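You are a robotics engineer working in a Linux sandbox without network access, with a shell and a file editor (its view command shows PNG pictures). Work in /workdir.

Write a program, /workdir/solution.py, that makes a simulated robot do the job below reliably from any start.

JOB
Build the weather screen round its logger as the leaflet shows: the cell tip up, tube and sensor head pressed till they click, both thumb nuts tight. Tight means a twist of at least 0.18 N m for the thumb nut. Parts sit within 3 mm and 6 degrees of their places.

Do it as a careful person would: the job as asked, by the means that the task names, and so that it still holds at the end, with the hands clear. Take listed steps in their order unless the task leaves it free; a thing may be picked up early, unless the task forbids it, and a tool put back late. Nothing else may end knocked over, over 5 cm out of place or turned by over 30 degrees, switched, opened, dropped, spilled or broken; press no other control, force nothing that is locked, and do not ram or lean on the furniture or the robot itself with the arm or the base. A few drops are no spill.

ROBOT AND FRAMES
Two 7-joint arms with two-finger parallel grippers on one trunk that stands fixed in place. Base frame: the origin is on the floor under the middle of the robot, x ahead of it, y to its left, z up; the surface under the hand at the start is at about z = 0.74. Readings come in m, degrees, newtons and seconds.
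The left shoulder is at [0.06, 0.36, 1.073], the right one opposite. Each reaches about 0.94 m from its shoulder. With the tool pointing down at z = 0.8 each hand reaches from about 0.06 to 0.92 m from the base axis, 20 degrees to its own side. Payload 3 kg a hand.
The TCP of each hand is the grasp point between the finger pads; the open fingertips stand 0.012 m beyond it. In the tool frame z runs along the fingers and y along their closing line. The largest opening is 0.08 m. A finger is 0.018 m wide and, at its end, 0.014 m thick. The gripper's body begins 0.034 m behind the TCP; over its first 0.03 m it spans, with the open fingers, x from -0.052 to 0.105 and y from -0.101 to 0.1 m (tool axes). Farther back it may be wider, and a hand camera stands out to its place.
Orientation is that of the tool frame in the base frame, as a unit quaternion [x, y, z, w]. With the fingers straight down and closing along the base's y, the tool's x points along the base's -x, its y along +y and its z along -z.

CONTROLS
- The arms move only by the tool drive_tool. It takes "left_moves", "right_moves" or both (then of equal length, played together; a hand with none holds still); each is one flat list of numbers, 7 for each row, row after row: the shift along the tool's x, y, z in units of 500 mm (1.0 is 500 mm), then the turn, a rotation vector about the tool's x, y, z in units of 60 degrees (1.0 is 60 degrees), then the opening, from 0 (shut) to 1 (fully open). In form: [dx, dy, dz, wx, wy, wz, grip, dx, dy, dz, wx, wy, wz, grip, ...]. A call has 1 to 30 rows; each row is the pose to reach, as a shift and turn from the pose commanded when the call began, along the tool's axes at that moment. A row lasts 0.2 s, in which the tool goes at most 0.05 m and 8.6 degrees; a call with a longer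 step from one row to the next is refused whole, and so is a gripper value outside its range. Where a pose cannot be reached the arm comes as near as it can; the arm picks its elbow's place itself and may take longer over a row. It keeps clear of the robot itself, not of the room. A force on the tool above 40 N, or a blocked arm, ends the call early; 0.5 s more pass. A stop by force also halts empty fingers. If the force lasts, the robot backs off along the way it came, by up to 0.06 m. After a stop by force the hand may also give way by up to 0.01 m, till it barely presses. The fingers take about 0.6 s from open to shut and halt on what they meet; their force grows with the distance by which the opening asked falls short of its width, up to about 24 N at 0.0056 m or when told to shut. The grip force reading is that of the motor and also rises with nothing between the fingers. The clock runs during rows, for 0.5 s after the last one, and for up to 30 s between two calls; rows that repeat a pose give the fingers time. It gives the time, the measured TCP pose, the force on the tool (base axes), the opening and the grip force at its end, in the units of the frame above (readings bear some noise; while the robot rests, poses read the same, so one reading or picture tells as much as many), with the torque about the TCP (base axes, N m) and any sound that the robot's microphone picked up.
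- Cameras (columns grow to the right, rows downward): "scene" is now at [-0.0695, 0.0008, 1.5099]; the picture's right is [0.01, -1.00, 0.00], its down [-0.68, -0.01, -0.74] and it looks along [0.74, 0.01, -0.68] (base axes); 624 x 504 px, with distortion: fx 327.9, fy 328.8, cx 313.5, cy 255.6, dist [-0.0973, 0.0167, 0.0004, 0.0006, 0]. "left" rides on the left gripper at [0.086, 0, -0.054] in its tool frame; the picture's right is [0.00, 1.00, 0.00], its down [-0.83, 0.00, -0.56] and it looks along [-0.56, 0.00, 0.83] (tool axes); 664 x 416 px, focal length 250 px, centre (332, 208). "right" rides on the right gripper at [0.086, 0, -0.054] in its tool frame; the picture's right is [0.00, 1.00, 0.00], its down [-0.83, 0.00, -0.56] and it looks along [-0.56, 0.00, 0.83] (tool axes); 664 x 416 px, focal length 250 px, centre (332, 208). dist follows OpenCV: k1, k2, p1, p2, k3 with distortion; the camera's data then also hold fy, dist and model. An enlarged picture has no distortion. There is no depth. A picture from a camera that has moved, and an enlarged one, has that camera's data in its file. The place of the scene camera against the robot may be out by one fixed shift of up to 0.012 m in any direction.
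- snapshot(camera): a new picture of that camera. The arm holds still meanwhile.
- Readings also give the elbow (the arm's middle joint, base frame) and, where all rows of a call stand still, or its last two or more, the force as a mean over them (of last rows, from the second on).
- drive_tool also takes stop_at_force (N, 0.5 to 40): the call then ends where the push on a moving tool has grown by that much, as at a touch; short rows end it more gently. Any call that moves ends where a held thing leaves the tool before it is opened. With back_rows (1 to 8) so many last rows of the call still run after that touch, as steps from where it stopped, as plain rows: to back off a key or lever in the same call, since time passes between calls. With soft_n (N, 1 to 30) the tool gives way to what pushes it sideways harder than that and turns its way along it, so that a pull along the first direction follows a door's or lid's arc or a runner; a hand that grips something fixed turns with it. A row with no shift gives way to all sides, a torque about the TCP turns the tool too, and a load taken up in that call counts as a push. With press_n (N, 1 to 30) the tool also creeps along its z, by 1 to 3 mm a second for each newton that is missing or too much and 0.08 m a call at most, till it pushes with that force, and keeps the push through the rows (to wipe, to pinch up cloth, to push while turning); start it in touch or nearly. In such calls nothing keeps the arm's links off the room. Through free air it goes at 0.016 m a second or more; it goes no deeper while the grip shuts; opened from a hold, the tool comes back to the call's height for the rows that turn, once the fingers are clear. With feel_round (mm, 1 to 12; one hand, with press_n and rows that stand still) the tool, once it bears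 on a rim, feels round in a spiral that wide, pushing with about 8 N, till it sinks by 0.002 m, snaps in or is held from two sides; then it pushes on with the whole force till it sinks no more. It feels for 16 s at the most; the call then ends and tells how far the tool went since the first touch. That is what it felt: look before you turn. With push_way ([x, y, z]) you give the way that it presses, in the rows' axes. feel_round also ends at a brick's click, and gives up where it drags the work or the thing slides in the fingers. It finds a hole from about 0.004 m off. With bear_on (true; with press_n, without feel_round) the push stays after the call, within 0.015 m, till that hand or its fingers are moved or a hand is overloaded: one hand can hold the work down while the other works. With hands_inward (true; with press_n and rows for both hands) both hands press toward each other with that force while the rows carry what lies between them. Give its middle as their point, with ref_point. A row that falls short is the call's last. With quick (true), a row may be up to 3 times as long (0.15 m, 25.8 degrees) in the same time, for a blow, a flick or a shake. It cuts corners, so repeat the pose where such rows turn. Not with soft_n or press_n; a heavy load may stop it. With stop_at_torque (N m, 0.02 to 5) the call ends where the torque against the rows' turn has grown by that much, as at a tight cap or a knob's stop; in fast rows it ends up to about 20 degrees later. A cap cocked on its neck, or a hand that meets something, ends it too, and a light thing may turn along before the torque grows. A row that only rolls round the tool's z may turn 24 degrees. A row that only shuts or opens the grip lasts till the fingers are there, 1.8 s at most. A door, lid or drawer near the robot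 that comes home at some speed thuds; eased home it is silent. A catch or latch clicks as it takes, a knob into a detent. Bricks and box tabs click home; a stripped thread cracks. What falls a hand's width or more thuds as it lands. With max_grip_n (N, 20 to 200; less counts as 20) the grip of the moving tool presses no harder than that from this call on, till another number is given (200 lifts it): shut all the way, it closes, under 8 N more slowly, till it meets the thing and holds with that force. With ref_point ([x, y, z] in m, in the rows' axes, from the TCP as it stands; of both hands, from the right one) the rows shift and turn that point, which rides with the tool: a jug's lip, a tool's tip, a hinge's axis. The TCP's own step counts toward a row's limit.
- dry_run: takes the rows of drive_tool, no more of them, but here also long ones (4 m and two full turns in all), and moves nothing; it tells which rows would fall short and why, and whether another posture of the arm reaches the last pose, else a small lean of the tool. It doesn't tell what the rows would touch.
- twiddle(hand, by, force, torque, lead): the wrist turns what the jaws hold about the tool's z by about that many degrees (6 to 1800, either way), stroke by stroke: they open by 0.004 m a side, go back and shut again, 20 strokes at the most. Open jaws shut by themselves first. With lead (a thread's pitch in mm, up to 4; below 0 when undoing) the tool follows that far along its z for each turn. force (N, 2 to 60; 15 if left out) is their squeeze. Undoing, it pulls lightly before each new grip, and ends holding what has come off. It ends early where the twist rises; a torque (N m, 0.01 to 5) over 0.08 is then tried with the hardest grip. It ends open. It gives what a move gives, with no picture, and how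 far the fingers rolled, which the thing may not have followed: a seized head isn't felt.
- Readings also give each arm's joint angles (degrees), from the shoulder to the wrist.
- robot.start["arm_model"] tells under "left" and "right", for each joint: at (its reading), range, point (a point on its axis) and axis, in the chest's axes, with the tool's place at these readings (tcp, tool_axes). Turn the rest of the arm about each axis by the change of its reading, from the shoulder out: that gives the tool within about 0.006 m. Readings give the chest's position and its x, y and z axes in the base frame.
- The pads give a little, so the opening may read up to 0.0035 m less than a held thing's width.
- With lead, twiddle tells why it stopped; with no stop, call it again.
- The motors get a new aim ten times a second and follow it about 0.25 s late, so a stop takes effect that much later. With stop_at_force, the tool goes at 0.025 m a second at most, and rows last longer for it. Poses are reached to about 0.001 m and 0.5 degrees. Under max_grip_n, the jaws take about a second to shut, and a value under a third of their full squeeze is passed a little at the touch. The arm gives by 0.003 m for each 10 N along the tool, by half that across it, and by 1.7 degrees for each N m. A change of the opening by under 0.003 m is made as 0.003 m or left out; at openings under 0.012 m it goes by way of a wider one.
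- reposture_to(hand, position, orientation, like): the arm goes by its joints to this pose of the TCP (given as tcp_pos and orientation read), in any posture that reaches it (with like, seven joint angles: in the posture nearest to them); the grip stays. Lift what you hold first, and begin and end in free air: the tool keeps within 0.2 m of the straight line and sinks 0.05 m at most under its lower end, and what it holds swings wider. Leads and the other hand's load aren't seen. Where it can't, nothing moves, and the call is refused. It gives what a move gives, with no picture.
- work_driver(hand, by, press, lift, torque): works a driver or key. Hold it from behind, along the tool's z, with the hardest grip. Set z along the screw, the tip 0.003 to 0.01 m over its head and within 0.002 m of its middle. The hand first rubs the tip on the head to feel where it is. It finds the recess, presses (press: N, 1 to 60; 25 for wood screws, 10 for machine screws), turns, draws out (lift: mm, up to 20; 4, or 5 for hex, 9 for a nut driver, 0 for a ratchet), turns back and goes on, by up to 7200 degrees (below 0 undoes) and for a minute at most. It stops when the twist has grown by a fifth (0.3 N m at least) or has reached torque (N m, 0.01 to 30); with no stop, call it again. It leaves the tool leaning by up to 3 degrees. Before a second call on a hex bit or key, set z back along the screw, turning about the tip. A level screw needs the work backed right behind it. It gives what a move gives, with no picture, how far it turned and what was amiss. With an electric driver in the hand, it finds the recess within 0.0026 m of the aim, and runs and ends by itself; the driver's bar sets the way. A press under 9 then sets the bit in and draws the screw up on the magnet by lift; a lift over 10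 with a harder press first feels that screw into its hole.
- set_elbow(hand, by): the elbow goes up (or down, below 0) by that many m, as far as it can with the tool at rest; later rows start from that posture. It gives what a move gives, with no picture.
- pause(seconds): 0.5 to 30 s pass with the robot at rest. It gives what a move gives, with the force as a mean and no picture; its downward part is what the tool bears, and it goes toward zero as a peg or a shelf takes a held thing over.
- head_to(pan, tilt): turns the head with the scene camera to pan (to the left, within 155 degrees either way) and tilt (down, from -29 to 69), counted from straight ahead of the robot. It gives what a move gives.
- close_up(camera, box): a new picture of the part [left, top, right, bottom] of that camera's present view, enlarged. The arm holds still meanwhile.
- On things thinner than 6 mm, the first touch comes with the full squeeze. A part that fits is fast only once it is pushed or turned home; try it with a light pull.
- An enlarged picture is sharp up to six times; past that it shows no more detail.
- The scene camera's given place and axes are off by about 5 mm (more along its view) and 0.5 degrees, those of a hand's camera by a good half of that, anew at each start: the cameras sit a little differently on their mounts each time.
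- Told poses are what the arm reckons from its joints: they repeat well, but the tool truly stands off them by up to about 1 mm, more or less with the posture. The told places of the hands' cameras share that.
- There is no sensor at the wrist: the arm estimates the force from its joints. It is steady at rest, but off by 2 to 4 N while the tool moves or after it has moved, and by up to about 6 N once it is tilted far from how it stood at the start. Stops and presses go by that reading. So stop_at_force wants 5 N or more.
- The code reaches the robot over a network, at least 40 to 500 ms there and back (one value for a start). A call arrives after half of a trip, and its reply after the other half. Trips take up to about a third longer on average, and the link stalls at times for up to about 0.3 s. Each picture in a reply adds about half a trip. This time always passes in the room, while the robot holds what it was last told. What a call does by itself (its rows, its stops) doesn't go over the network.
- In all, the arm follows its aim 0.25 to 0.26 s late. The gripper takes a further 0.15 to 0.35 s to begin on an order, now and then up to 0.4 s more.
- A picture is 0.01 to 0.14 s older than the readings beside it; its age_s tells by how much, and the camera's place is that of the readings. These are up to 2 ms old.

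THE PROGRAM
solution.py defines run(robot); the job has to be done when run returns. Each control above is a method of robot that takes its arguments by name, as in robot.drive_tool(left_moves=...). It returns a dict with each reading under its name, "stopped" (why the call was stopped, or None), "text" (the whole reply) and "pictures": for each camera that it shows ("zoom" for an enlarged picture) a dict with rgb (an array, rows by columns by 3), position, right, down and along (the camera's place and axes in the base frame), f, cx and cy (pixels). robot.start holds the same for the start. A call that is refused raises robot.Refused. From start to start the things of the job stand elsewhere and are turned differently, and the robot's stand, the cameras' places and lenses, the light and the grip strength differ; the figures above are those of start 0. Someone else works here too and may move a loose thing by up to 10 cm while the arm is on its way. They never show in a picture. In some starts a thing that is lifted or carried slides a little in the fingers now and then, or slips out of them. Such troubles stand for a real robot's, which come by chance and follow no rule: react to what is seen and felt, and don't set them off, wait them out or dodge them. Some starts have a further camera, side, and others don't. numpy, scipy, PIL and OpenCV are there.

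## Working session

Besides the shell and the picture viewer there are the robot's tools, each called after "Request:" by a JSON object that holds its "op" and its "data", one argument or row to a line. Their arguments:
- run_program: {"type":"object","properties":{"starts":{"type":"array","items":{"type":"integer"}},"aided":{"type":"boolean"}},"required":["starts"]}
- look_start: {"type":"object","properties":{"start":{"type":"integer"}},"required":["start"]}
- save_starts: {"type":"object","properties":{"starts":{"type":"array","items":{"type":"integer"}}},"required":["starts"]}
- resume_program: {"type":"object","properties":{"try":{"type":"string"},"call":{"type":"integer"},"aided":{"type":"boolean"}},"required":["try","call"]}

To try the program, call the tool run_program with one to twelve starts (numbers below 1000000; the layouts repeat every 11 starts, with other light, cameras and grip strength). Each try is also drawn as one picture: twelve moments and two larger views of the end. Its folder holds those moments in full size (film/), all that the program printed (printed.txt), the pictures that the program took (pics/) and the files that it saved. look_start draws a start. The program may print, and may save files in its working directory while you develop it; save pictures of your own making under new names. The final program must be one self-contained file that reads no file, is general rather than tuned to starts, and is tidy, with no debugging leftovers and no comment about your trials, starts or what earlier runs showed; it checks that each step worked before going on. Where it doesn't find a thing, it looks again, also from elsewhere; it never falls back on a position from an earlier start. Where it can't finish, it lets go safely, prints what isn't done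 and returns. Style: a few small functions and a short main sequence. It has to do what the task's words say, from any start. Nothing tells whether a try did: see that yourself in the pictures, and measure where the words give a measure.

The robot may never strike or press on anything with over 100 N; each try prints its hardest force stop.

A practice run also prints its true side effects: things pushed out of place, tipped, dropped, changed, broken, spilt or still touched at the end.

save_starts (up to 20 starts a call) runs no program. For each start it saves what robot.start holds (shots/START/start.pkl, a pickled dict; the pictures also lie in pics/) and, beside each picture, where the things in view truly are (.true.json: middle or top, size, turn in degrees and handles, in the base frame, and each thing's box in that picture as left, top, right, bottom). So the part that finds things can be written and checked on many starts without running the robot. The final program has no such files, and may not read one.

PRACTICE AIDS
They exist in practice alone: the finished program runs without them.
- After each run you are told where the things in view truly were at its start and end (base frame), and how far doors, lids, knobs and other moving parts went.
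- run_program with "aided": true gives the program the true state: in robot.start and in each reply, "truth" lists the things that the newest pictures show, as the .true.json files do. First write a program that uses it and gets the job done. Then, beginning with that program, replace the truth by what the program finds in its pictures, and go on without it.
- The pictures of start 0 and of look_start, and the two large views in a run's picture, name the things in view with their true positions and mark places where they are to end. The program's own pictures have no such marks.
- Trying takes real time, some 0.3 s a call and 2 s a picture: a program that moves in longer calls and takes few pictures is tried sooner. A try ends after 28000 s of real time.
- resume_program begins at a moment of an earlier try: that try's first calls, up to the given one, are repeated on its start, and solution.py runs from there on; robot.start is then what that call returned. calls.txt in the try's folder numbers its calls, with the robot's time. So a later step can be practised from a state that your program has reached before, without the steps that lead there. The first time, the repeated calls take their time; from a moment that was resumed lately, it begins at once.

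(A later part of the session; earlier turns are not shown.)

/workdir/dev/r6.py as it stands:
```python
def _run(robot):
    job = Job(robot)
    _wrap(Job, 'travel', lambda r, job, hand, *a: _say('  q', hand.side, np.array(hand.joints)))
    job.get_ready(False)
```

```bash
cd /workdir/dev; cat a_parts.py c_hands.py
```

```text
"""Builds the weather screen round its logger.

Every part is a turned solid of known profile. The hand cameras find it by its colour and measure it
by fitting its outline: on the table, in the fingers, and again once it is in place. While one hand
sets a part, the other watches from the side. Lengths are in metres, tables in millimetres.
"""
import contextlib
import itertools
from collections import namedtuple
from functools import cached_property, partial

import cv2
import numpy as np
from scipy.optimize import least_squares
from scipy.spatial.distance import cdist
from scipy.spatial.transform import Rotation as Rot

MM = 0.001
DEG = np.pi / 180
X, Y, Z = np.eye(3)
LEVEL = Rot.identity()


class Setback(Exception):
    """A step did not work out."""


class Blocked(Setback):
    """An arm fell short of its pose."""


def unit(v):
    return v / np.maximum(np.linalg.norm(v, axis=-1, keepdims=True), 1e-12)


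def turn(axis, degrees):
    return Rot.from_rotvec(axis * degrees * DEG)


def heading(v):
    return np.arctan2(v[1], v[0]) / DEG


def round_z(count):
    """So many level directions, evenly spread."""
    a = np.linspace(0, 2 * np.pi, count, endpoint=False)
    return np.c_[np.cos(a), np.sin(a), 0 * a]


def lattice(xs, ys, zs):
    return np.array(list(itertools.product(xs, ys, zs)))


def span(a, b):
    """Level distance between two points."""
    return float(np.hypot(a[0] - b[0], a[1] - b[1]))


def half_turn(degrees):
    """The same line's angle, between -90 and 90 degrees."""
    return (degrees + 90) % 180 - 90


# ---------------------------------------------------------------- the parts

class Solid:
    """A turned solid. The profile (r, z) runs out along the bottom, up the wall and in along the top;
    creases are the numbers of those corners that show as lines also inside the outline, and stripes
    the heights of lines on its wall, which show where that is seen squarely from near by."""

    def __init__(self, profile, creases=(), stripes=()):
        self.rz, self.creases, self.stripes = np.array(profile, float) * MM, creases, stripes
        step = np.roll(self.rz, -1, 0) - self.rz
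        self.normals = unit(np.c_[step[:, 1], -step[:, 0]])
        self.radius, self.height = self.rz.max(0)
        self.grid = np.zeros((int(self.height * 1e4) + 4, int(self.radius * 1e4) + 3), np.uint8)
        cv2.fillPoly(self.grid, [np.rint(self.rz * 1e4 + [0, 1]).astype(np.int32)], 1)
        corners = zip(self.rz, self.rz[1:])
        line = np.concatenate([np.linspace(a, b, int(np.linalg.norm(b - a) * 200) + 2)[1:] for a, b in corners])
        self.surface = np.concatenate([round_z(int(r * 1200) + 8) * r + z * Z for r, z in line])
        self.tipping = np.arctan2(self.rz[1, 0], self.surface[:, 2].mean())

    def contains(self, p):
        row = np.clip(p[..., 2] * 1e4 + 1.5, 0, self.grid.shape[0] - 1).astype(int)
        col = np.clip(np.hypot(p[..., 0], p[..., 1]) * 1e4, 0, self.grid.shape[1] - 1).astype(int)
        return self.grid[row, col] > 0

    def edges(self, eye):
        """Rows of (point, tangent, outward normal) on the lines that show from the eye."""
        far, ahead = np.hypot(eye[0], eye[1]), np.arctan2(eye[1], eye[0])
        rows = []
        for k, (r, z) in enumerate(self.rz):
            (r2, z2), pair = self.rz[(k + 1) % len(self.rz)], self.normals[[k - 1, k]]
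            if r > 0:
                a = np.linspace(0, 2 * np.pi, int(np.clip(r * 5000, 16, 90)), endpoint=False)
                facing = pair[:, :1] * (far * np.cos(a) - r) + pair[:, 1:] * (eye[2] - z) > 0
                convex = pair[0, 0] * pair[1, 1] > pair[0, 1] * pair[1, 0]
                a = ahead + a[(facing[0] != facing[1]) & convex | facing.all(0) & (k in self.creases)]
                out, (nr, nz) = np.c_[np.cos(a), np.sin(a), 0 * a], unit(pair.sum(0))
                rows.append(np.stack([out * r + z * Z, np.cross(Z, out), out * nr + nz * Z], 1))
            nr, nz = pair[1]
            count = min(int(np.hypot(r2 - r, z2 - z) / MM), 50)
            cosine = (r - nz / nr * (eye[2] - z)) / max(far, 1e-6) if nr > 0.1 else 2
            if abs(cosine) < 1 and count > 1:
                a = ahead + np.repeat([1, -1], count) * np.arccos(cosine)
                s = np.tile((np.arange(count) + 0.5) / count, 2)[:, None]
                out = np.c_[np.cos(a), np.sin(a), 0 * a]
                along = out * (r2 - r) + (z2 - z) * Z
                rows.append(np.stack([out * r + z * Z + s * along, unit(along), out * nr + nz * Z], 1))
        a = np.linspace(-1, 1, 21)
        a = ahead + a[(np.cos(a) * far > 0.7 * np.linalg.norm(eye)) & (far < 0.2)]
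        out = np.c_[np.cos(a), np.sin(a), 0 * a]
        rows += [np.stack([out * self.radius + z * MM * Z, np.cross(Z, out), out], 1) for z in self.stripes]
        return np.concatenate(rows)


TABLE = 0.74  # about where its top is, till that has been measured
BOARD = 9 * MM  # the thickness of the boards that hold the small parts
ROD_X, ROD_TOP, DISC_TOP = 43 * MM, 136.5 * MM, 31 * MM  # on the base, from the middle of its foot
PLATE_TOP = 14.6 * MM  # the flat of a plate, that is, of a ring or the roof
SKIRT = [(53, 12.2), (65, 0), (67.6, 0), (67.6, 1), (54.2, 14.6)]
ROD = Solid([(0, 0), (3, 0), (3, 88), (3, 104), (1.9, 105.5), (0, 105.5)])
FOOT = lattice(np.linspace(-74, 74, 31), np.linspace(-55, 55, 23), [10]) * MM
SOLIDS = {
    'base': Solid([(0, 28.3), (56, 28.3), (56, 31), (15, 31), (15, 52.5), (10.7, 52.5), (10.7, 31), (0, 31)]),
    'ring': Solid([(25.7, 12.2)] + SKIRT + [(28.6, 14.6), (28.6, 23.4), (25.7, 23.4)], creases=(5,)),
    'roof': Solid([(0, 12.2)] + SKIRT + [(19.2, 14.6), (19.2, 38), (0, 38)], creases=(5,)),
    'spacer': Solid([(0, 0), (6.5, 0), (7, 0.5), (7, 15.5), (6.5, 16), (0, 16)]),
    'tube': Solid([(0, 0), (8.9, 0), (10, 1.1), (10, 30), (10, 43.8), (10, 82.7), (12.7, 82.7), (12.7, 86.2),
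                   (10, 86.2), (10, 94), (0, 94)], creases=(3, 4)),
    'cell': Solid([(0, 0), (6.5, 0), (7.25, 0.8), (7.25, 23.3), (6.2, 24.3), (0, 24.3)]),
    'head': Solid([(0, 0), (13, 0), (13.4, 0.4), (13.4, 22.2), (12.4, 23.2), (0, 23.2)], stripes=(10.8, 13.8, 16.8)),
    'nut': Solid([(0, 0), (7.5, 0), (7.5, 23.4), (12.2, 23.4), (12.8, 24), (12.8, 36), (11.8, 37), (0, 37)]),
}
# Each part's colour, and the height (mm) at which it shows best.
LOOKS = {'base': ('white', 31), 'ring': ('white', 13), 'roof': ('white', 13), 'spacer': ('grey', 12),
         'head': ('grey', 20), 'cell': ('violet', 20), 'tube': ('orange', 85), 'nut': ('blue', 34)}
# Colours as logarithms: lightness against the table, red against green, blue against green.
TINTS = [('grey', (-1.0, 0, -0.02)), ('grey', (-0.15, 0, 0.02)), ('violet', (-0.45, 0.22, 0.3)),
         ('blue', (-0.4, -0.33, 0.45)), ('orange', (-0.7, 0.6, -0.62)), ('white', (0.45, 0, 0)),
         ('board', (0.1, 0.17, -0.24)), ('table', (-0.2, -0.3, 0))]
# How a part is held, in mm: the TCP's height over its bottom, the width between the fingers, and how much
# wider they open to take it and to leave it.
Grip = namedtuple('Grip', 'height width take leave')
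GRIPS = {'spacer': Grip(18, 13, 18, 5.5), 'ring': Grip(28, 56, 20, 11), 'roof': Grip(39, 37.5, 22, 9),
         'tube': Grip(101.3, 19, 20, 9), 'cell': Grip(29.3, 13.5, 18, 10), 'head': Grip(25, 26, 18, 10),
         'nut': Grip(38, 24.5, 15, 11)}
FINGERTIPS = 15 * MM  # the least height of the TCP over what a part lies on
# The leaflet, in mm from the middle of the base's bottom: each part's place along the rods' line, and the
# height of its bottom where it begins to go on, where it is let go, and where it is home.
Step = namedtuple('Step', 'kind x mouth leave home')
STOREY, RODS = 18.3, (-43, 43)


def spacers(storey):
    home = 31 + STOREY * storey
    return [Step('spacer', x, 136.5, max(home + 14, 96.5), home) for x in RODS]


def plate(kind, storey):
    home = 35 + STOREY * storey
    return [Step(kind, 0, 124.3, max(home, 85.5), home)]


LEAFLET = [step for storey in range(4) for step in spacers(storey) + plate('ring', storey)]
LEAFLET += [Step('tube', 0, 52.5, 31, 31), Step('cell', 0, 125, 111, 111), Step('head', 0, 135.3, 117.5, 117.5)]
LEAFLET += spacers(4) + plate('roof', 4) + [Step('nut', x, 136.5, 129, 129) for x in RODS]
TIGHT_NUTS = [Step('nut', x, 129, 122.8, 122.8) for x in RODS]
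LEAD, TWIST = 1.0, 0.26  # the thread's pitch in mm, and the twist in N m to which the nuts are taken
CLICKING, WIDE = {'tube', 'head'}, {'base', 'ring', 'roof'}


class Thing:
    """A part at a pose: pos is the middle of its bottom, and its x runs through the rods' holes.
    Its pieces are solids at their offsets; the base gains one for each part that is put on."""

    def __init__(self, kind, pos, rot=LEVEL, pieces=None):
        self.kind, self.pos, self.rot, self.solid = kind, np.array(pos, float), rot, SOLIDS[kind]
        rods = [(ROD, side * ROD_X * X + DISC_TOP * Z) for side in (1, -1) if kind == 'base']
        self.pieces = pieces or [(self.solid, 0 * Z)] + rods
        self.wide = kind in WIDE

    @property
    def axis(self):
        return self.rot.apply(Z)

    @property
    def yaw(self):
        return heading(self.rot.apply(X))

    @property
    def top(self):
        return max(at[2] + solid.height for solid, at in self.pieces)

    @property
    def upright(self):
        return self.axis[2] > 0.9

    @property
    def plumb(self):
        return self.axis[2] > 0.998

    @property
    def middle(self):
        return self.world(self.solid.height / 2 * Z)

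    @property
    def pivot(self):
        """The point just under its top, about which it would turn in the fingers."""
        return self.world((self.solid.height - 4 * MM) * Z)

    @property
    def field(self):
        """How much a close-up of it has to show."""
        return max(self.solid.height + 45 * MM, 2.2 * self.solid.radius)

    @property
    def surface(self):
        """Points all over it, about 5 mm apart."""
        points = [solid.surface + at for solid, at in self.pieces]
        return self.world(np.concatenate(points + [FOOT] * (self.kind == 'base')))

    def extent(self, way):
        """The least and the most that its points measure along that direction."""
        r, z = self.solid.rz.T
        along, across = (self.pos + np.outer(z, self.axis)) @ way, r * np.linalg.norm(np.cross(self.axis, way))
        return (along - across).min(), (along + across).max()

    def grasp(self, rot):
        """Where the TCP goes, and how wide the fingers open, to take it with the tool turned so."""
        grip, closing = GRIPS[self.kind], rot.apply(Y)
        if self.upright:
            return self.world(grip.height * MM * Z), (grip.width + grip.take) * MM
        point, (low, high) = self.world(0.75 * self.solid.height * Z), self.extent(closing)
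        point += closing * ((low + high) / 2 - point @ closing)
        point[2] = max(point[2], self.extent(Z)[0] + FINGERTIPS)
        return point, high - low + 12 * MM

    def world(self, local):
        return self.pos + local @ self.rot.as_matrix().T

    def local(self, points):
        return (points - self.pos) @ self.rot.as_matrix()

    def at(self, pos, rot):
        return Thing(self.kind, pos, rot, self.pieces)

    def posts(self, *places):
        """Only its slim pieces at these places (mm) along its x."""
        slim = [(solid, at) for solid, at in self.pieces if solid.radius < 0.02 and round(at[0] / MM) in places]
        return Thing(self.kind, self.pos, self.rot, slim)

    def moved(self, step, axes=LEVEL):
        """Shifted by step[:3] and turned about its pivot by step[3:], both along the given axes."""
        spin = Rot.from_rotvec(axes.apply(step[3:]))
        return self.at(self.pivot + axes.apply(step[:3]) + spin.apply(self.pos - self.pivot), spin * self.rot)

    def overlaps(self, other):
        """Whether the two are too near to be different things; a plate may lie partly on another."""
        share = 0.25 if {self.kind, other.kind} <= {'ring', 'roof'} else 0.7
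        return span(self.middle, other.middle) < share * (self.solid.radius + other.solid.radius)

    def contains(self, points):
        local = self.local(points)
        return np.any([solid.contains(local - at) for solid, at in self.pieces], 0)

    def edges(self, eye):
        return np.concatenate([solid.edges(self.local(eye) - at) + [at, 0 * Z, 0 * Z] for solid, at in self.pieces])


# ---------------------------------------------------------------- the hands

FULL_OPENING = 80 * MM


def pointing(yaw, pitch):
    """The tool straight down, then pitched forward about its closing line and turned about the upright."""
    return turn(Z, yaw) * turn(Y, -pitch) * turn(Y, 180)


def hand_boxes(width):
    """Fingers, palm, camera and wrist as boxes (low corner, high corner) in the tool's axes."""
    y = width / 2 / MM
    finger = np.array([[(-6, y, 4), (6, y + 15, 12)], [(-9.5, y, -12), (9.5, y + 15, 8.5)],
                       [(-11, y + 6, -19), (11, y + 19, -12)], [(-12, y + 10, -36), (12, y + 29, -19)]])
    body = [[(-52, -102, -160), (35, 102, -35)], [(35, -25, -90), (105, 25, -35)], [(-50, -50, -270), (50, 50, -110)]]
    return np.sort(np.concatenate([finger, finger * [1, -1, 1], body]), axis=1) * MM


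def hand_depth(rot, width):
    """How far the hand reaches under its TCP when it is turned so."""
    return -(hand_boxes(width) * rot.inv().apply(Z)).min(1).sum(1).min()


class Hand:
    """One arm with its gripper and camera."""

    def __init__(self, robot, side):
        self.robot, self.side, self.sign = robot, side, 1 if side == 'left' else -1
        self.shoulder = np.array([0.06, 0.36 * self.sign, 1.073])
        self.mount, self.white = np.zeros(6), np.zeros(3)  # of its camera, as in View
        self.held = None  # the part in its fingers, in the tool's axes
        self.source = None  # the tool's pose when it took that part
        self.clicked = False
        self.read(robot.start)
        self.opening, self.aim = self.width, self.pos
        self.lens = robot.start['pictures'][side]
        self.eye = self.rot.inv().apply(self.lens['position'] - self.pos)
        self.gaze = self.rot.inv() * View(self.lens).told

    def read(self, reply):
        self.pos = np.array(reply[self.side + '_tcp_pos'])
        self.rot = Rot.from_quat(reply[self.side + '_orientation'])
        self.width, self.joints = reply[self.side + '_grip_width'], reply[self.side + '_joint angles']
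        self.clicked |= any(line.startswith('heard') and ('snap' in line or 'click' in line)
                            for line in reply['text'].splitlines())
        return reply

    @property
    def part(self):
        return self.held.at(self.pos + self.rot.apply(self.held.pos), self.rot * self.held.rot)

    @part.setter
    def part(self, thing):
        self.held = thing.at(self.rot.inv().apply(thing.pos - self.pos), self.rot.inv() * thing.rot)

    def wrist(self, pos, rot):
        """Where the forearm ends at that pose."""
        axis = rot.apply(Z)
        return pos - 0.207 * axis + 0.088 * unit(np.cross(axis, np.cross(self.shoulder - pos, axis)))

    def spare_reach(self, pos, rot):
        """How much farther the arm could stretch at that pose."""
        return 0.718 - np.linalg.norm(self.wrist(pos, rot) - self.shoulder)

    def clearance(self, pos, rot, opening, points, table):
        """How near the arm at that pose comes to the points or the table; gaps to low things count threefold."""
        low, high = hand_boxes(opening).transpose(1, 2, 0)[..., None]
        local = rot.inv().apply(points - pos).T[:, None]
        gaps = np.maximum(low - local, local - high).max(0).min(0) * np.where(points[:, 2] < table + 11 * MM, 3, 1)
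        forearm = np.linspace(self.wrist(pos, rot), self.shoulder, 12)[:4]
        return min(gaps.min(), cdist(forearm, points).min() - 0.06, 3 * (pos[2] - hand_depth(rot, opening) - table))

    def drive(self, pos=None, rot=None, step=45 * MM, rest=1, **options):
        """One straight move, with some rows of rest at its end. The arm stops a little off the place that it
        is sent to, its aim, from which the next move counts."""
        pos = self.aim if pos is None else pos
        shift = self.rot.inv().apply(pos - self.aim)
        spin = 0 * Z if rot is None else (self.rot.inv() * rot).as_rotvec() / DEG
        count = int(np.clip(np.ceil(max(np.linalg.norm(shift) / step, np.linalg.norm(spin) / 8)), 1, 30 - rest))
        shares = np.minimum(np.arange(1, count + rest + 1) / count, 1)
        rows = [[*shift * s / 0.5, *spin * s / 60, min(self.opening / FULL_OPENING, 1)] for s in shares]
        reply = self.read(self.robot.drive_tool(**{self.side + '_moves': np.ravel(rows).tolist()}, **options))
        self.aim = (pos + self.pos) / 2 if np.linalg.norm(pos - self.pos) < 1.3 * MM else self.pos
        if self.held and self.width / MM < GRIPS[self.held.kind].width / 2:
            kind, self.held = self.held.kind, None
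            raise Setback(f'the {kind} slipped out of the fingers')
        return reply

    def move(self, pos, rot=None, within=2 * MM):
        """Goes through free air, slowly where that is downward, till the tool is that near the pose."""
        rot = self.rot if rot is None else rot
        for _ in range(4):
            if np.linalg.norm(pos - self.pos) + 0.03 * (rot * self.rot.inv()).magnitude() < within:
                return
            downward = self.pos[2] - pos[2] > span(pos, self.pos)
            if self.drive(pos, rot, (12 if downward else 45) * MM, rest=2)['stopped']:
                break
        if np.linalg.norm(pos - self.pos) > within + 3 * MM:
            raise Blocked(f'the {self.side} hand did not get where it was sent')

    def travel(self, pos, rot, height, opening):
        """Up to the height, across while empty fingers take that opening, and down to the pose."""
        far = span(pos, self.pos) > 15 * MM or (rot * self.rot.inv()).magnitude() > 8 * DEG
        if far:
            self.move(self.pos + max(height - self.pos[2], 0) * Z, within=10 * MM)
        self.opening = 0 if self.held else opening
        if far:
            self.move(pos + max(height - pos[2], 0) * Z, rot, within=6 * MM)
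        self.move(pos, rot)

    @property
    def wound(self):
        """Whether the shoulder has wound itself up, its first joint against its third."""
        return abs(self.joints[2]) > 45

    def unwind(self):
        like = [self.joints[0] + self.joints[2], self.joints[1], 0, *self.joints[3:]]
        self.read(self.robot.reposture_to(hand=self.side, position=self.pos.tolist(),
                                          orientation=self.rot.as_quat().tolist(), like=like))
        self.aim = self.pos

    def grip(self, opening):
        self.opening = opening
        self.held = None if opening else self.held
        self.drive(rest=0)

    def lower(self, by, step, force=10):
        """Goes straight down till it meets that force; gives how far it came."""
        start = self.pos[2]
        self.drive(self.aim - by * Z, step=step, stop_at_force=force)
        return start - self.pos[2]

    def press(self, force, **options):
        self.drive(rest=12, press_n=force, push_way=self.rot.inv().apply(-Z).tolist(), **options)

    def screw(self, degrees):
        """Turns the nut between the fingers down; says whether it is tight."""
        reply = self.read(self.robot.twiddle(hand=self.side, by=degrees, lead=LEAD, torque=TWIST, force=15))
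        self.opening, self.aim = self.width, self.pos
        return 'torque' in (reply['stopped'] or '')

    def viewpoint(self, point, distance, yaw, pitch, raised=0):
        """The pose from which the camera sees the point, that many degrees from its axis toward the fingers."""
        rot = pointing(yaw, pitch)
        ray = (rot * self.gaze * turn(X, -raised)).apply(Z)
        return point - distance * ray - rot.apply(self.eye), rot

    def picture(self, point, field):
        """An enlarged picture that shows about field metres round the point, from top to bottom."""
        q = (self.rot * self.gaze).inv().apply(point - self.pos - self.rot.apply(self.eye)) - self.mount[:3]
        size = np.array(self.lens['rgb'].shape[1::-1])
        half = size / 2 * np.clip(field * self.lens['f'] / q[2] / size[1], 1 / 6, 0.98)
        middle = np.clip(q[:2] / q[2] * self.lens['f'] + [self.lens['cx'], self.lens['cy']], half, size - half)
        box = np.rint(np.r_[middle - half, middle + half]).astype(int).tolist()
        return self.robot.close_up(camera=self.side, box=box)['pictures']['zoom']
```

```bash
cd /workdir/dev; cat b_seeing.py
```

```text
# ---------------------------------------------------------------- seeing

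class View:
    """A hand camera's picture. mount is how that camera sits off its told place (shift, turn);
    hands are the (position, orientation, boxes) of what stands in its way; white is its colour cast."""

    def __init__(self, picture, mount=np.zeros(6), hands=(), white=np.zeros(3)):
        self.picture, self.hands, self.f = picture, hands, picture['f']
        self.centre = np.array([picture['cx'], picture['cy']]) - 0.5
        self.image = cv2.GaussianBlur(picture['rgb'].astype(np.float32), (0, 0), 0.7)
        self.log = np.log(self.image + 10) - np.float32(white)
        self.told = Rot.from_matrix(np.array([picture[k] for k in ('right', 'down', 'along')]).T)
        self.remount(mount)

    def remount(self, mount):
        self.eye = self.picture['position'] + self.told.apply(mount[:3])
        self.axes = (self.told * Rot.from_rotvec(mount[3:])).as_matrix()

    @property
    def frame(self):
        """Axes with z along the middle line of sight and a level x."""
        ahead = unit(self.axes @ [*(np.array(self.image.shape[1::-1]) / 2 - self.centre), self.f])
        across = unit(np.cross(ahead, Z))
        return Rot.from_matrix(np.c_[across, np.cross(ahead, across), ahead])

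    def project(self, points):
        q = (points - self.eye) @ self.axes
        return q[..., :2] / np.maximum(q[..., 2:], 0.005) * self.f + self.centre

    def plane(self, height, step):
        """Rows of points on a level square that lies round the camera's axis at that height."""
        middle = self.eye + self.axes[:, 2] * (height - self.eye[2]) / self.axes[2, 2]
        offsets = np.arange(-0.3, 0.3, step)
        return middle + offsets[:, None] * X + offsets[:, None, None] * Y

    def scale(self, point):
        """Pixels to a millimetre at that point."""
        return self.f * MM / max((point - self.eye) @ self.axes[:, 2], 0.02)

    @cached_property
    def tints(self):
        """For each pixel, the number of the nearest colour in TINTS."""
        red, green, blue = self.log.transpose(2, 0, 1)
        table = red - green <= np.percentile(red - green, 25)
        colour = np.stack([green - np.median(green[table]), red - green, blue - green], -1)
        return np.argmin([np.linalg.norm((colour - tint) * [0.5, 1, 1], axis=-1) for _, tint in TINTS], 0)

    def mask(self, colour):
        return np.float32([name == colour for name, _ in TINTS])[self.tints]

    def frames(self, uv):
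        return ((uv > 3) & (uv < np.array(self.image.shape[1::-1]) - 4)).all(-1)

    def shows(self, points):
        """Whether the points lie in the picture, with no hand in front of them."""
        shown = self.frames(self.project(points))
        for pos, rot, boxes in self.hands:
            eye, rays = rot.inv().apply(self.eye - pos), (points - self.eye) @ rot.as_matrix() + 1e-9
            for low, high in boxes:
                a, b = (low - eye) / rays, (high - eye) / rays
                enter, leave = np.minimum(a, b).max(-1), np.maximum(a, b).min(-1)
                shown &= (enter > leave) | (enter < 0) | (enter > 1)
        return shown


def sample(image, uv):
    grid = uv.astype(np.float32).reshape(-1, uv.shape[-2], 2)
    values = cv2.remap(image, grid, None, cv2.INTER_LINEAR, borderMode=cv2.BORDER_REPLICATE)
    return values.reshape(uv.shape[:-1] + image.shape[2:])


def outline(view, thing, others=()):
    """The thing's lines that nothing hides: points in its own axes, and their normals in the picture."""
    local, tangent, outward = thing.edges(view.eye).transpose(1, 0, 2)
    start = thing.world(local + 0.4 * MM * outward)
    keep = view.shows(start)
    rays = start[keep, None] + unit(view.eye - start[keep])[:, None] * np.arange(1, 140, 1.5)[:, None] * MM
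    near = [t for t in (thing, *others) if span(t.pos, thing.pos) < 0.2]
    keep[keep] = ~np.any([t.contains(rays).any(1) for t in near], 0)
    along = unit(view.project(thing.world(local + 1e-4 * tangent)) - view.project(thing.world(local)))
    return local[keep], along[keep, ::-1] * [1, -1]


def steps_over(**ranges):
    """All combinations of shifts (x, y, z, in mm) and turns (rx, ry, rz, in degrees), each (limit, step)."""
    values = []
    for name, size in zip(('x', 'y', 'z', 'rx', 'ry', 'rz'), (MM,) * 3 + (DEG,) * 3):
        limit, step = ranges.get(name, (0, 1))
        values.append(np.arange(-limit, limit + step / 2, step) * size)
    return np.array(list(itertools.product(*values)))


def search(views, thing, steps, coarse, others=(), axes=LEVEL):
    """Of the given steps (shift, turn), the one that lays the thing's outline best on the pictures."""
    spins = Rot.from_rotvec(axes.apply(steps[:, 3:])).as_matrix().transpose(0, 2, 1)
    pivots = (thing.pivot + axes.apply(steps[:, :3]))[:, None]
    score = -0.03 * ((steps / (steps.max(0) + 1e-9)) ** 2).sum(1)
    for view in views:
        local, normal = (a[::1 + len(a) // 250] for a in outline(view, thing, others))
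        if len(local) > 7:
            uv = view.project((thing.world(local) - thing.pivot) @ spins + pivots)
            width = max(1.0, 0.7 * coarse * view.scale(thing.pivot))
            smooth = cv2.GaussianBlur(view.log, (0, 0), width / 2)
            change = np.linalg.norm(sample(smooth, uv + width * normal) - sample(smooth, uv - width * normal), axis=-1)
            score += (np.tanh(change / 0.5) * view.frames(uv)).sum(1) / max(len(local), 80)
    return thing.moved(steps[score.argmax()], axes)


def match(view, thing, lines, reach):
    """The picture's edges within reach pixels of the thing's lines, as (point, normal, pixel)."""
    local, normal = lines
    uv, s = view.project(thing.world(local)), np.arange(-reach - 1.5, reach + 1.6, 0.5)
    across = uv[:, None] + s[:, None] * normal[:, None]
    beside = (normal[:, ::-1] * [1, -1])[:, None]
    colour = np.mean([sample(view.image, across + k * beside) for k in (-1.5, 0, 1.5)], 0)
    slope, s = np.linalg.norm(colour[:, 4:] - colour[:, :-4], axis=2), s[3:-3]
    before, here, after = slope[:, :-2], slope[:, 1:-1], slope[:, 2:]
    peaks = here * (here >= before) * (here >= after) * (here > 9)
    pick = np.arange(len(uv)), (peaks * np.exp(-(s / reach) ** 2)).argmax(1)
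    bend = np.minimum(before[pick] - 2 * here[pick] + after[pick], -1e-6)
    offset = s[pick[1]] + 0.25 * (before[pick] - after[pick]) / bend
    found = (peaks[pick] > 0) & view.frames(uv)
    return local[found], normal[found], (uv + offset[:, None] * normal)[found]


def misfit(view, thing, edges):
    local, normal, seen = edges
    return ((view.project(thing.world(local)) - seen) * normal).sum(1)


def tempered(errors, scale):
    """Errors whose squares grow only slowly beyond scale, so that stray edges count little."""
    return np.sign(errors) * np.sqrt(np.log1p((errors / scale) ** 2))


def refine(views, thing, slack, others=(), axes=LEVEL):
    """Fits the outline; slack is how far (3 in mm, 3 in degrees) the pose may be out along the axes.
    Gives the thing and the share of its outline that lies on edges."""
    slack, x = np.array(slack) * np.repeat([MM, DEG], 3), np.zeros(6)
    sights = [(v, outline(v, thing, others), v.scale(thing.pivot)) for v in views]
    sights = [sight for sight in sights if len(sight[1][0]) > 11]
    if not sights:
        return thing, 0.0
    for mm in (2.0, 1.2, 0.7, 0.4, 0.4):
        reaches = [max(mm * pixels, 1 + 1.5 * mm) for _, _, pixels in sights]
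        found = [(view, match(view, thing.moved(x * slack, axes), lines, reach), reach, len(lines[0]))
                 for (view, lines, _), reach in zip(sights, reaches)]

        def errors(x):
            trial = thing.moved(x * slack, axes)
            return np.concatenate([x] + [
                tempered(misfit(view, trial, edges), reach / 3) * mm * np.sqrt(250 / max(count, 50))
                for view, edges, reach, count in found])
        x = least_squares(errors, x, max_nfev=10).x
    thing = thing.moved(x * slack, axes)
    good = sum((abs(misfit(view, thing, edges)) < reach / 2).sum() for view, edges, reach, _ in found)
    return thing, good / sum(count for *_, count in found)


def best(fits):
    return max(fits, key=lambda fit: fit[1], default=(None, 0))


def blobs(view, kind, ground, height=None):
    """Places on the ground over which, at that height, the picture has the colour and size of the kind."""
    radius, colour, height = SOLIDS[kind].radius, LOOKS[kind][0], height or LOOKS[kind][1] * MM
    plane = view.plane(ground, radius / 5) + height * Z
    ink = cv2.GaussianBlur(view.mask(colour), (0, 0), view.scale(plane.mean((0, 1))) * radius / MM / 10)
    ink, seen = sample(ink, view.project(plane)), np.float32(view.shows(plane))
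    r = np.hypot(*np.mgrid[-9:10, -9:10]) / 5

    def mean(kernel):
        kernel = np.float32(kernel / kernel.sum())
        cover = cv2.filter2D(seen, -1, kernel)
        return cv2.filter2D(ink * seen, -1, kernel) / np.maximum(cover, 0.01), cover
    (inner, cover), (outer, _) = mean((r < 0.95) & (r >= 0.4 * (radius > 0.03))), mean((r > 1.15) & (r < 1.8))
    contrast = (inner - outer) * (cover > 0.8)
    peaks = (contrast >= cv2.dilate(contrast, np.ones((7, 7)))) & (contrast > 0.35)
    return plane[peaks][np.argsort(-contrast[peaks])] - height * Z


def with_rods(view, base):
    """Turns the base so that its rods lie on the two upright streaks."""
    points = base.pos + round_z(360)[:, None] * ROD_X + np.arange(34, 134, 4)[:, None] * MM * Z
    side = unit(np.cross(points - view.eye, Z)) * 5.5 * MM
    here, left, right = (sample(view.log, view.project(points + k * side)) for k in (0, 1, -1))
    streak = np.tanh(np.minimum(*(np.linalg.norm(here - s, axis=-1) for s in (left, right))) / 0.3)
    return base.at(base.pos, turn(Z, streak.mean(1).reshape(2, -1).sum(0).argmax() - 180))


def with_holes(views, thing):
    """Turns a ring or roof about its axis so that its holes lie on the spots in its plain top, if any show."""
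    rims = round_z(16) * np.array([2.4, 4.4])[:, None, None] * MM
    points = thing.world(round_z(720)[:, None, None] * ROD_X + PLATE_TOP * Z + rims)
    score = 0
    for view in views:
        inner, outer = sample(view.log, view.project(points)).transpose(1, 0, 2, 3)
        plain = np.median(outer, 1, keepdims=True)
        spot, clutter = (np.tanh(np.linalg.norm(c - plain, axis=-1) / 0.2).mean(1) for c in (inner, outer))
        score += (np.maximum(spot - 1.5 * clutter, 0) * view.shows(points).all((1, 2))).reshape(2, -1).sum(0)
    if score.max() < 0.15:
        return thing
    near = score.argmax() + np.arange(-6, 7)
    yaw = np.average(near / 2, weights=np.maximum(score[near % 360] - score.max() / 2, 0))
    return thing.at(thing.pos, thing.rot * turn(Z, half_turn(yaw)))


def standing(view, thing, others=(), slack=1.0):
    """Measures a part that stands near where it is thought to be, at a height known to slack mm."""
    step, lean = 2 if thing.wide else 1, 1.5 * (thing.kind == 'tube')
    thing = search([view], thing, steps_over(x=(10 * step, step), y=(10 * step, step)), step, others)
    thing, quality = refine([view], thing, [5, 5, slack, lean, lean, 0], others)
    if thing.kind == 'base':
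        return refine([view], with_rods(view, thing), [5, 5, slack, 0, 0, 5], others)
    return with_holes([view], thing) if thing.wide else thing, quality


def attitudes(thing):
    """Ways in which a dropped part comes to rest: a plate aslant, others on their side, a nut also on its head."""
    if thing.wide:
        return [turn(way, slope) for way in round_z(6) for slope in (7, 16)]
    return [turn(way, 90) for way in round_z(12)] + [turn(X, 180)] * (thing.kind == 'nut')


def toppled(view, thing, others):
    """Measures a dropped part, which may lean on something."""
    half, fits = thing.solid.height / 2, []
    for rot in attitudes(thing) + [thing.rot] * (not thing.plumb):
        guess = thing.at(thing.middle - rot.apply(half * Z), rot)
        guess.pos[2] += thing.extent(Z)[0] - guess.extent(Z)[0]
        for step, angle, slope in (max(half / MM / 6, 5 if thing.wide else 2), 8, 0), (1, 2, 12):
            steps = steps_over(x=(5 * step, step), y=(5 * step, step), ry=(slope, 12), rz=(2 * angle, angle))
            guess = search([view], guess, steps, step, others, turn(Z, heading(guess.axis)))
        fits.append(refine([view], guess, [3, 3, 2, 3, 3, 5], others))
    thing, quality = refine([view], best(fits)[0], [3, 3, 1, 3, 3, 5], others)
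    return with_holes([view], thing) if thing.wide else thing, quality


def wrong_way_round(view, thing):
    """Whether a cell's silver band, which is at its tip, shows at the other end. A spacer's ends are alike:
    its top is the one toward the robot."""
    if thing.kind != 'cell':
        return thing.kind == 'spacer' and not thing.upright and thing.axis[0] > 0
    around = turn(Z, heading(thing.local(view.eye))).apply(round_z(18)[np.arange(-2, 3)]) * thing.solid.radius
    wall = thing.world(around + np.array([3.5, 5, 19.3, 20.8])[:, None, None] * MM * Z)
    foot, tip = (sample(view.log, view.project(wall)) @ [0.5, -1, 0.5]).reshape(2, -1).mean(1)
    return tip > foot + 0.05


def resting(view, thing, others):
    """Measures a loose part, which may have fallen over."""
    guess = thing if thing.plumb else thing.at(np.r_[thing.middle[:2], thing.extent(Z)[0]], LEVEL)
    seen, quality = standing(view, guess, others, 0.5)
    if quality < (0.65 if thing.wide else 0.75) or not thing.plumb:
        fallen, rival = toppled(view, thing, others)
        if rival > max(quality + 0.08, 0.55):
            seen, quality = fallen, rival
    if wrong_way_round(view, seen):
        seen = seen.at(seen.world(seen.solid.height * Z), seen.rot * turn(X, 180))
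    return seen, quality


def in_fingers(view, thing, tool, others):
    """Measures a held part, which may have slid or swung between the fingers."""
    fits = [(thing, 0), (search([view], thing, steps_over(x=(8, 1), z=(8, 1), ry=(20, 2.5)), 1, others, tool), 0)]
    for _ in range(2):
        fits = [refine([view], guess, [2, 1.5, 2, 0.7, 3, 0.7], others, tool) for guess, _ in fits]
    stayed, slid = fits
    return slid if slid[1] > stayed[1] + 0.05 else stayed


def circle(view, image, thing, radius, height):
    """The image's values on a level circle round the thing's axis."""
    return sample(image, view.project(thing.world(round_z(24) * radius + height * Z)))


def looks_right(view, thing):
    """Whether the thing has its kind's colour; a ring also has a hole where the roof has none."""
    colour, height = LOOKS[thing.kind]
    body, middle = (circle(view, view.mask(colour), thing, k * thing.solid.radius, height * MM) for k in (0.7, 0.15))
    return body.mean() > 0.5 and (not thing.wide or (middle.mean() > 0.5) == (thing.kind == 'roof'))


def on_ground(view, kind, places, table):
    """Things of that kind at those places, on the table or on a board by the colour round them."""
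    for place in places:
        thing = Thing(kind, place)
        board, bare = (circle(view, view.mask(name), thing, thing.solid.radius + 9 * MM, 0).mean()
                       for name in ('board', 'table'))
        thing.pos[2] = table + BOARD * (board > 0.5 * bare and not thing.wide)
        if board + bare > 0.45:
            yield thing


def stands_out(view, thing):
    """How much more of the thing has its kind's colour than of what lies round it."""
    radii = np.array([0.6 * thing.solid.radius, 1.3 * np.hypot(thing.solid.radius, thing.solid.height / 2)])
    points = thing.middle + view.frame.apply(round_z(24)) * radii[:, None, None]
    inside, outside = sample(view.mask(LOOKS[thing.kind][0]), view.project(points)).mean(1)
    return inside - outside


def parts_in(view, kind, table, others):
    """The parts of that kind that stand in the picture. More is asked of grey ones, since shadows are grey too."""
    places = blobs(view, kind, table + BOARD / 2)[:30]
    fits = [standing(view, thing, others) for thing in on_ground(view, kind, places, table)]
    return [(thing, quality) for thing, quality in fits
            if quality > (0.45 if kind == 'tube' else 0.6) and looks_right(view, thing)
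            and (LOOKS[kind][0] != 'grey' or stands_out(view, thing) > 0.45)]


def fallen_in(view, kind, table, others):
    """The parts of that kind that have fallen over or lean on something in the picture."""
    places = blobs(view, kind, table + BOARD / 2, min(SOLIDS[kind].radius, 20 * MM))[:12]
    if kind in WIDE:  # a plate that lies on another makes one blob with it
        places = [place + aside for place in places for aside in (0 * Z, *round_z(8) * 55 * MM)]
    fits = [resting(view, thing, others) for thing in on_ground(view, kind, places, table)]
    return [(thing, quality) for thing, quality in fits if not thing.plumb
            and (not thing.wide or quality > 0.6 and looks_right(view, thing))
            and (LOOKS[kind][0] != 'grey' or quality > 0.8 and stands_out(view, thing) > 0.65)]


def bare_places(view, table):
    """Places in the picture with nothing but the table round them."""
    places = lattice(np.arange(0.5, 0.9, 0.04), np.arange(-0.5, 0.5, 0.04), [table])
    points = places[:, None] + np.concatenate([round_z(16) * r for r in (0.01, 0.025, 0.04)])
    return places[(sample(view.mask('table'), view.project(points)) * view.shows(points)).mean(1) > 0.95]


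def boards_in(view, table):
    """Points on the tops of the boards in the picture."""
    points = view.plane(table, 4 * MM)
    wood = cv2.medianBlur(view.mask('board'), 5)
    top, bottom = (sample(wood, view.project(p)) * view.shows(p) > 0.5 for p in (points + BOARD * Z, points))
    return points[top & bottom] + BOARD * Z


def align(view, thing, others=()):
    """Shifts the view across its line of sight till it shows the thing just where that is reckoned to be;
    says whether it shows there."""
    eye = view.eye
    view.eye = eye + thing.pos - search([view], thing, steps_over(x=(3, 1), y=(2, 1)), 1, others, view.frame).pos
    seen, quality = refine([view], thing, [1, 1, 0.2, 0, 0, 0], others, view.frame)
    view.eye = view.eye + thing.pos - seen.pos if quality > 0.35 else eye
    return quality > 0.35


def triangulate(views, part, others):
    """Where the part is by these views; each counts most for the level direction across its line of sight."""
    rows, values = [0.15 * np.eye(3)], [0 * Z]
    for view in views:
        eye = view.eye
        if align(view, part, others):
            rows.append(view.frame.as_matrix().T * [[1], [0.2], [0]])
            values.append(rows[-1] @ (eye - view.eye))
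    shift = np.linalg.lstsq(np.concatenate(rows), np.concatenate(values), rcond=None)[0]
    return part.at(part.pos + shift, with_holes(views, part).rot if part.wide else part.rot)


def calibrate(views, base):
    """How the camera sits on its mount, and where the base is, from views of it from several sides."""
    slack = np.array([(2.5, 2.5, 3.5, 0.4, 0.4, 0.4), (20, 20, 20, 0, 0, 10)]) * np.repeat([MM, DEG], 3)
    rod_ends, sights = lattice([ROD_X, -ROD_X], [0], [DISC_TOP, ROD_TOP]), []
    for view in views:
        seen = search([view], base, steps_over(x=(16, 1), y=(16, 1), rz=(1, 1)), 1, axes=view.frame)
        for _ in range(3):
            seen, quality = refine([view], seen, [3, 3, 5, 1, 1, 1], axes=view.frame)
        if quality > 0.5:
            sights.append((view, (seen.world(rod_ends) - view.eye) @ view.axes))
    if len(sights) < len(views) - 1:
        raise Setback('a camera could not be calibrated')

    def errors(x):
        mount, step = x.reshape(2, 6) * slack
        trial = base.moved(step)
        rows = [x, tempered(trial.pos[2:] - TABLE, 1.5 * MM)]
        for view, points in sights:
            view.remount(mount)
            rows.extend(((trial.world(rod_ends) - view.eye) @ view.axes - points) / MM / [1.2, 1.2, 2.4])
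        return np.concatenate(rows)
    mount, step = least_squares(errors, np.zeros(12)).x.reshape(2, 6) * slack
    return mount, base.moved(step)
```

```bash
cd /workdir; cat dev/x_debug.py; grep -n "recover\|seat" dev/r4.py dev/r5.py dev/r6.py; cat tmp/chk.py
```

```text
# ======== dev-only logging
import pickle as _pk, time as _tm, traceback as _tb, sys as _sys, os as _os
_LOG = []; _VIEWS = []; _FITS = []; _T = [0.0]
np.set_printoptions(precision=1, suppress=True, linewidth=200)
def _say(*a):
    _LOG.append(f'{_T[0]:6.1f} ' + ' '.join(str(x) for x in a))
def _desc(t):
    return f'{t.kind} {t.pos * 1000} tilt {t.axis[:2] / DEG} yaw {t.yaw:.1f}'
def _wrap(owner, name, after=None, before=None):
    f = owner[name] if isinstance(owner, dict) else getattr(owner, name)
    def g(*a, **k):
        if before: before(*a, **k)
        r = f(*a, **k)
        if after: after(r, *a, **k)
        return r
    g.__name__ = name
    owner.__setitem__(name, g) if isinstance(owner, dict) else setattr(owner, name, g)
_N = [0]
def _read(r, hand, reply):
    _T[0] = reply['t']
    extra = [l[:150] for l in reply['text'].split('\n') if l.startswith(('heard', 'stopped', 'fingers rolled', 'felt'))]
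    if reply['stopped'] or extra: _say('   #%d' % _N[0], hand.side, hand.pos * 1000, 'w %.1f' % (hand.width * 1000), 'F', reply[hand.side + '_ft_force'], extra or reply['stopped'][:150])
_wrap(Hand, 'read', _read)
def _look(v, job, hand, point, field):
    v.no = len(_VIEWS); pic = dict(v.picture); pic['rgb'] = cv2.imencode('.jpg', pic['rgb'], [cv2.IMWRITE_JPEG_QUALITY, 96, cv2.IMWRITE_JPEG_SAMPLING_FACTOR, cv2.IMWRITE_JPEG_SAMPLING_FACTOR_444])[1]
    _VIEWS.append(dict(side=hand.side, picture=pic, mount=hand.mount.copy(), hands=v.hands, white=hand.white, call=_N[0]))
_wrap(Job, 'look', _look)
def _pack(t):
    names = {id(s): n for n, s in SOLIDS.items()}
    return (t.kind, t.pos.copy(), t.rot.as_quat(), [(names.get(id(s), 'rod'), at) for s, at in t.pieces])
def _refine(r, views, thing, slack, others=(), axes=None):
    f = _sys._getframe(2); names = []
    while f: names.append(f.f_code.co_name); f = f.f_back
    if 'parts_in' in names or 'fallen_in' in names or 'toppled' in names or 'calibrate' in names: return
    why = [n for n in names if n not in ('g', 'run', '<listcomp>')][0]
    _FITS.append(dict(why=why, views=[(v.no, v.eye.copy(), v.axes.copy()) for v in views], thing=_pack(r[0]), start=_pack(thing), others=[_pack(o) for o in others], q=r[1]))
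    _say(f'  fit{len(_FITS) - 1} v{[v.no for v in views]} {why} q={r[1]:.2f}', _desc(r[0]))
_wrap(globals(), 'refine', _refine)
def _toppled(r, view, thing, others):
    if r[1] < 0.55: return
    _FITS.append(dict(why='toppled', views=[(view.no, view.eye.copy(), view.axes.copy())], thing=_pack(r[0]), start=_pack(thing), others=[_pack(o) for o in others], q=r[1]))
    _say(f'  fit{len(_FITS) - 1} v[{view.no}] lying q={r[1]:.2f}', _desc(r[0]), r[0].axis)
_wrap(globals(), 'toppled', _toppled)
_wrap(Job, 'set_down', before=lambda job, hand, pos, rot: _say('  set_down', pos * 1000, _yp(rot), 'axis', (rot * hand.held.rot).apply(Z) * 100))
_wrap(Job, 'calibrate', lambda r, job, hand: _say('calibrated', hand.side, hand.mount * 1000, _desc(job.base), hand.white * 100))
_wrap(Job, 'survey', lambda r, job, hand, spot, *a: _say('survey', f'v{len(_VIEWS) - 1}', hand.side, spot, ' '.join(f'{t.kind}{"" if t.upright else "_"}({t.pos[0]*1000:.0f},{t.pos[1]*1000:.0f},{t.pos[2]*1000:.0f})' for t in job.loose)))
def _yp(rot): return '(%.0f,%.0f)' % (heading(-rot.apply(X)), np.arcsin(-rot.apply(X)[2]) / DEG)
_wrap(Job, 'plan', lambda r, job, part, step: _say(' plan', _desc(part), r and (r[0].side, _yp(r[1]), r[2] is not None and _yp(r[2]))) if r or len(_LOG) < 3000 else 0)
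def _state(job, step):
    _say('STEP', (LEAFLET + TIGHT_NUTS).index(step), step, 'call', _N[0], 'q3', [round(h.joints[2]) for h in job.hands])
    _STATES[_N[0]] = dict(step=(LEAFLET + TIGHT_NUTS).index(step), base=_pack(job.base), loose=[_pack(t) for t in job.loose], hands=[(h.mount, h.white, h.eye, h.gaze, h.opening) for h in job.hands])
_STATES = {}
_wrap(Job, 'fit', before=_state)
_wrap(Job, 'tighten', before=_state)
_B = [None]
_wrap(Job, 'sight', lambda r, job, hand, step: _say('  sight: shift', (hand.part.pos - _B[0].pos) * 1000, 'in base', job.base.local(hand.part.pos) * 1000, 'dyaw %.1f' % half_turn(hand.part.yaw - job.base.yaw), 'w %.1f' % (hand.width * 1000)), lambda job, hand, step: _B.__setitem__(0, hand.part))
_wrap(Hand, 'lower', lambda r, hand, by, *a, **k: _say(f'  lower {by * 1000:.1f} -> {r * 1000:.1f}'))
_wrap(Hand, 'press', lambda r, hand, force, **k: _say('  press', force, k, (hand.pos - _B[0]) * 1000), lambda hand, *a, **k: _B.__setitem__(0, hand.pos))
_wrap(Job, 'is_home', lambda r, job, step: _say('  height', round((_FITS[-1]['thing'][1][2] - job.seat(step, step.home).pos[2]) * 1000, 1), r))
_wrap(Hand, 'unwind', lambda r, hand: _say('  unwound', hand.side, np.array(hand.joints)), lambda hand: _say('  wound', hand.side, np.array(hand.joints)))
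_M = []
def _drive(r, hand, pos=None, rot=None, *a, **k):
    if pos is not None and 'stop_at_force' not in k and 'press_n' not in k:
        _M.append((_N[0], (hand.pos - pos) * 1000, 0 * Z if rot is None else (hand.rot * rot.inv()).as_rotvec() / DEG))
_wrap(Hand, 'drive', _drive)
_wrap(Hand, 'move', lambda r, hand, *a, **k: len(_M) > 2 and _say('  slowmove', hand.side, hand.pos * 1000, [f'#{n} {p} {w}' for n, p, w in _M]), lambda *a, **k: _M.clear())
Setback.__init__ = lambda self, *a: _say('SETBACK', *a, 'call', _N[0])
class _Counting:
    def __init__(self, robot): self._r = robot
    def __getattr__(self, name):
        f = getattr(self._r, name)
        if name in ('start', 'Refused'): return f
        def g(**k):
            _N[0] += 1
            return f(**k)
        return g
_run = run
def run(robot):
    t0 = _tm.process_time()
    try:
        _run(_Counting(robot))
    except Exception:
        _say(_tb.format_exc()); print(_tb.format_exc()[-500:])
    finally:
        open('log.txt', 'w').write('\n'.join(_LOG))
        _pk.dump(dict(views=_VIEWS, fits=_FITS, states=_STATES), open('log.pkl', 'wb'))
        print('cpu %.0f' % (_tm.process_time() - t0), [l[7:] for l in _LOG if 'SETBACK' in l][:12])
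dev/r4.py:14:            goal = job.seat(step, 166).pos; f = rng.uniform(-0.4, 0.6)
dev/r4.py:21:                    job.recover()
dev/r5.py:11:            goal = job.seat(step, 188).pos; f = rng.uniform(0.1, 0.55)
dev/r5.py:18:                    job.recover(); hand, rot = job.fetch(step); job.line_up(hand, step, rot)
dev/r5.py:20:                    hand.move(hand.pos + 0.03 * Z); job.set_down(hand, *job.holding_at(hand, *origin)); job.recover(); break
import glob, re, sys, numpy as np
for d in sorted(glob.glob(f'/workdir/runs/{sys.argv[1]}_*')):
    L = open(d + '/log.txt').read()
    hs = [float(x) for x in re.findall(r'  height (\S+)', L)]
    F = [np.linalg.norm(eval(x)) for x in re.findall(r' F (\[.*?\])', L)]
    print(d[-3:], 'snaps', L.count('heard: snap'), 'other', [h for h in re.findall(r"heard: ([^']*)", L) if h != 'snap'], 'torque', L.count('rose to the torque'), 'rolled', [int(float(x)) for x in re.findall(r"rolled: ([\d.]+)", L) if x != '480.0'], L.count('rolled'), 'heights %.1f..%.1f' % (min(hs), max(h for h in hs if h < 99)), 'F %.0f' % max(F), 'presses', L.count('  press'))
```

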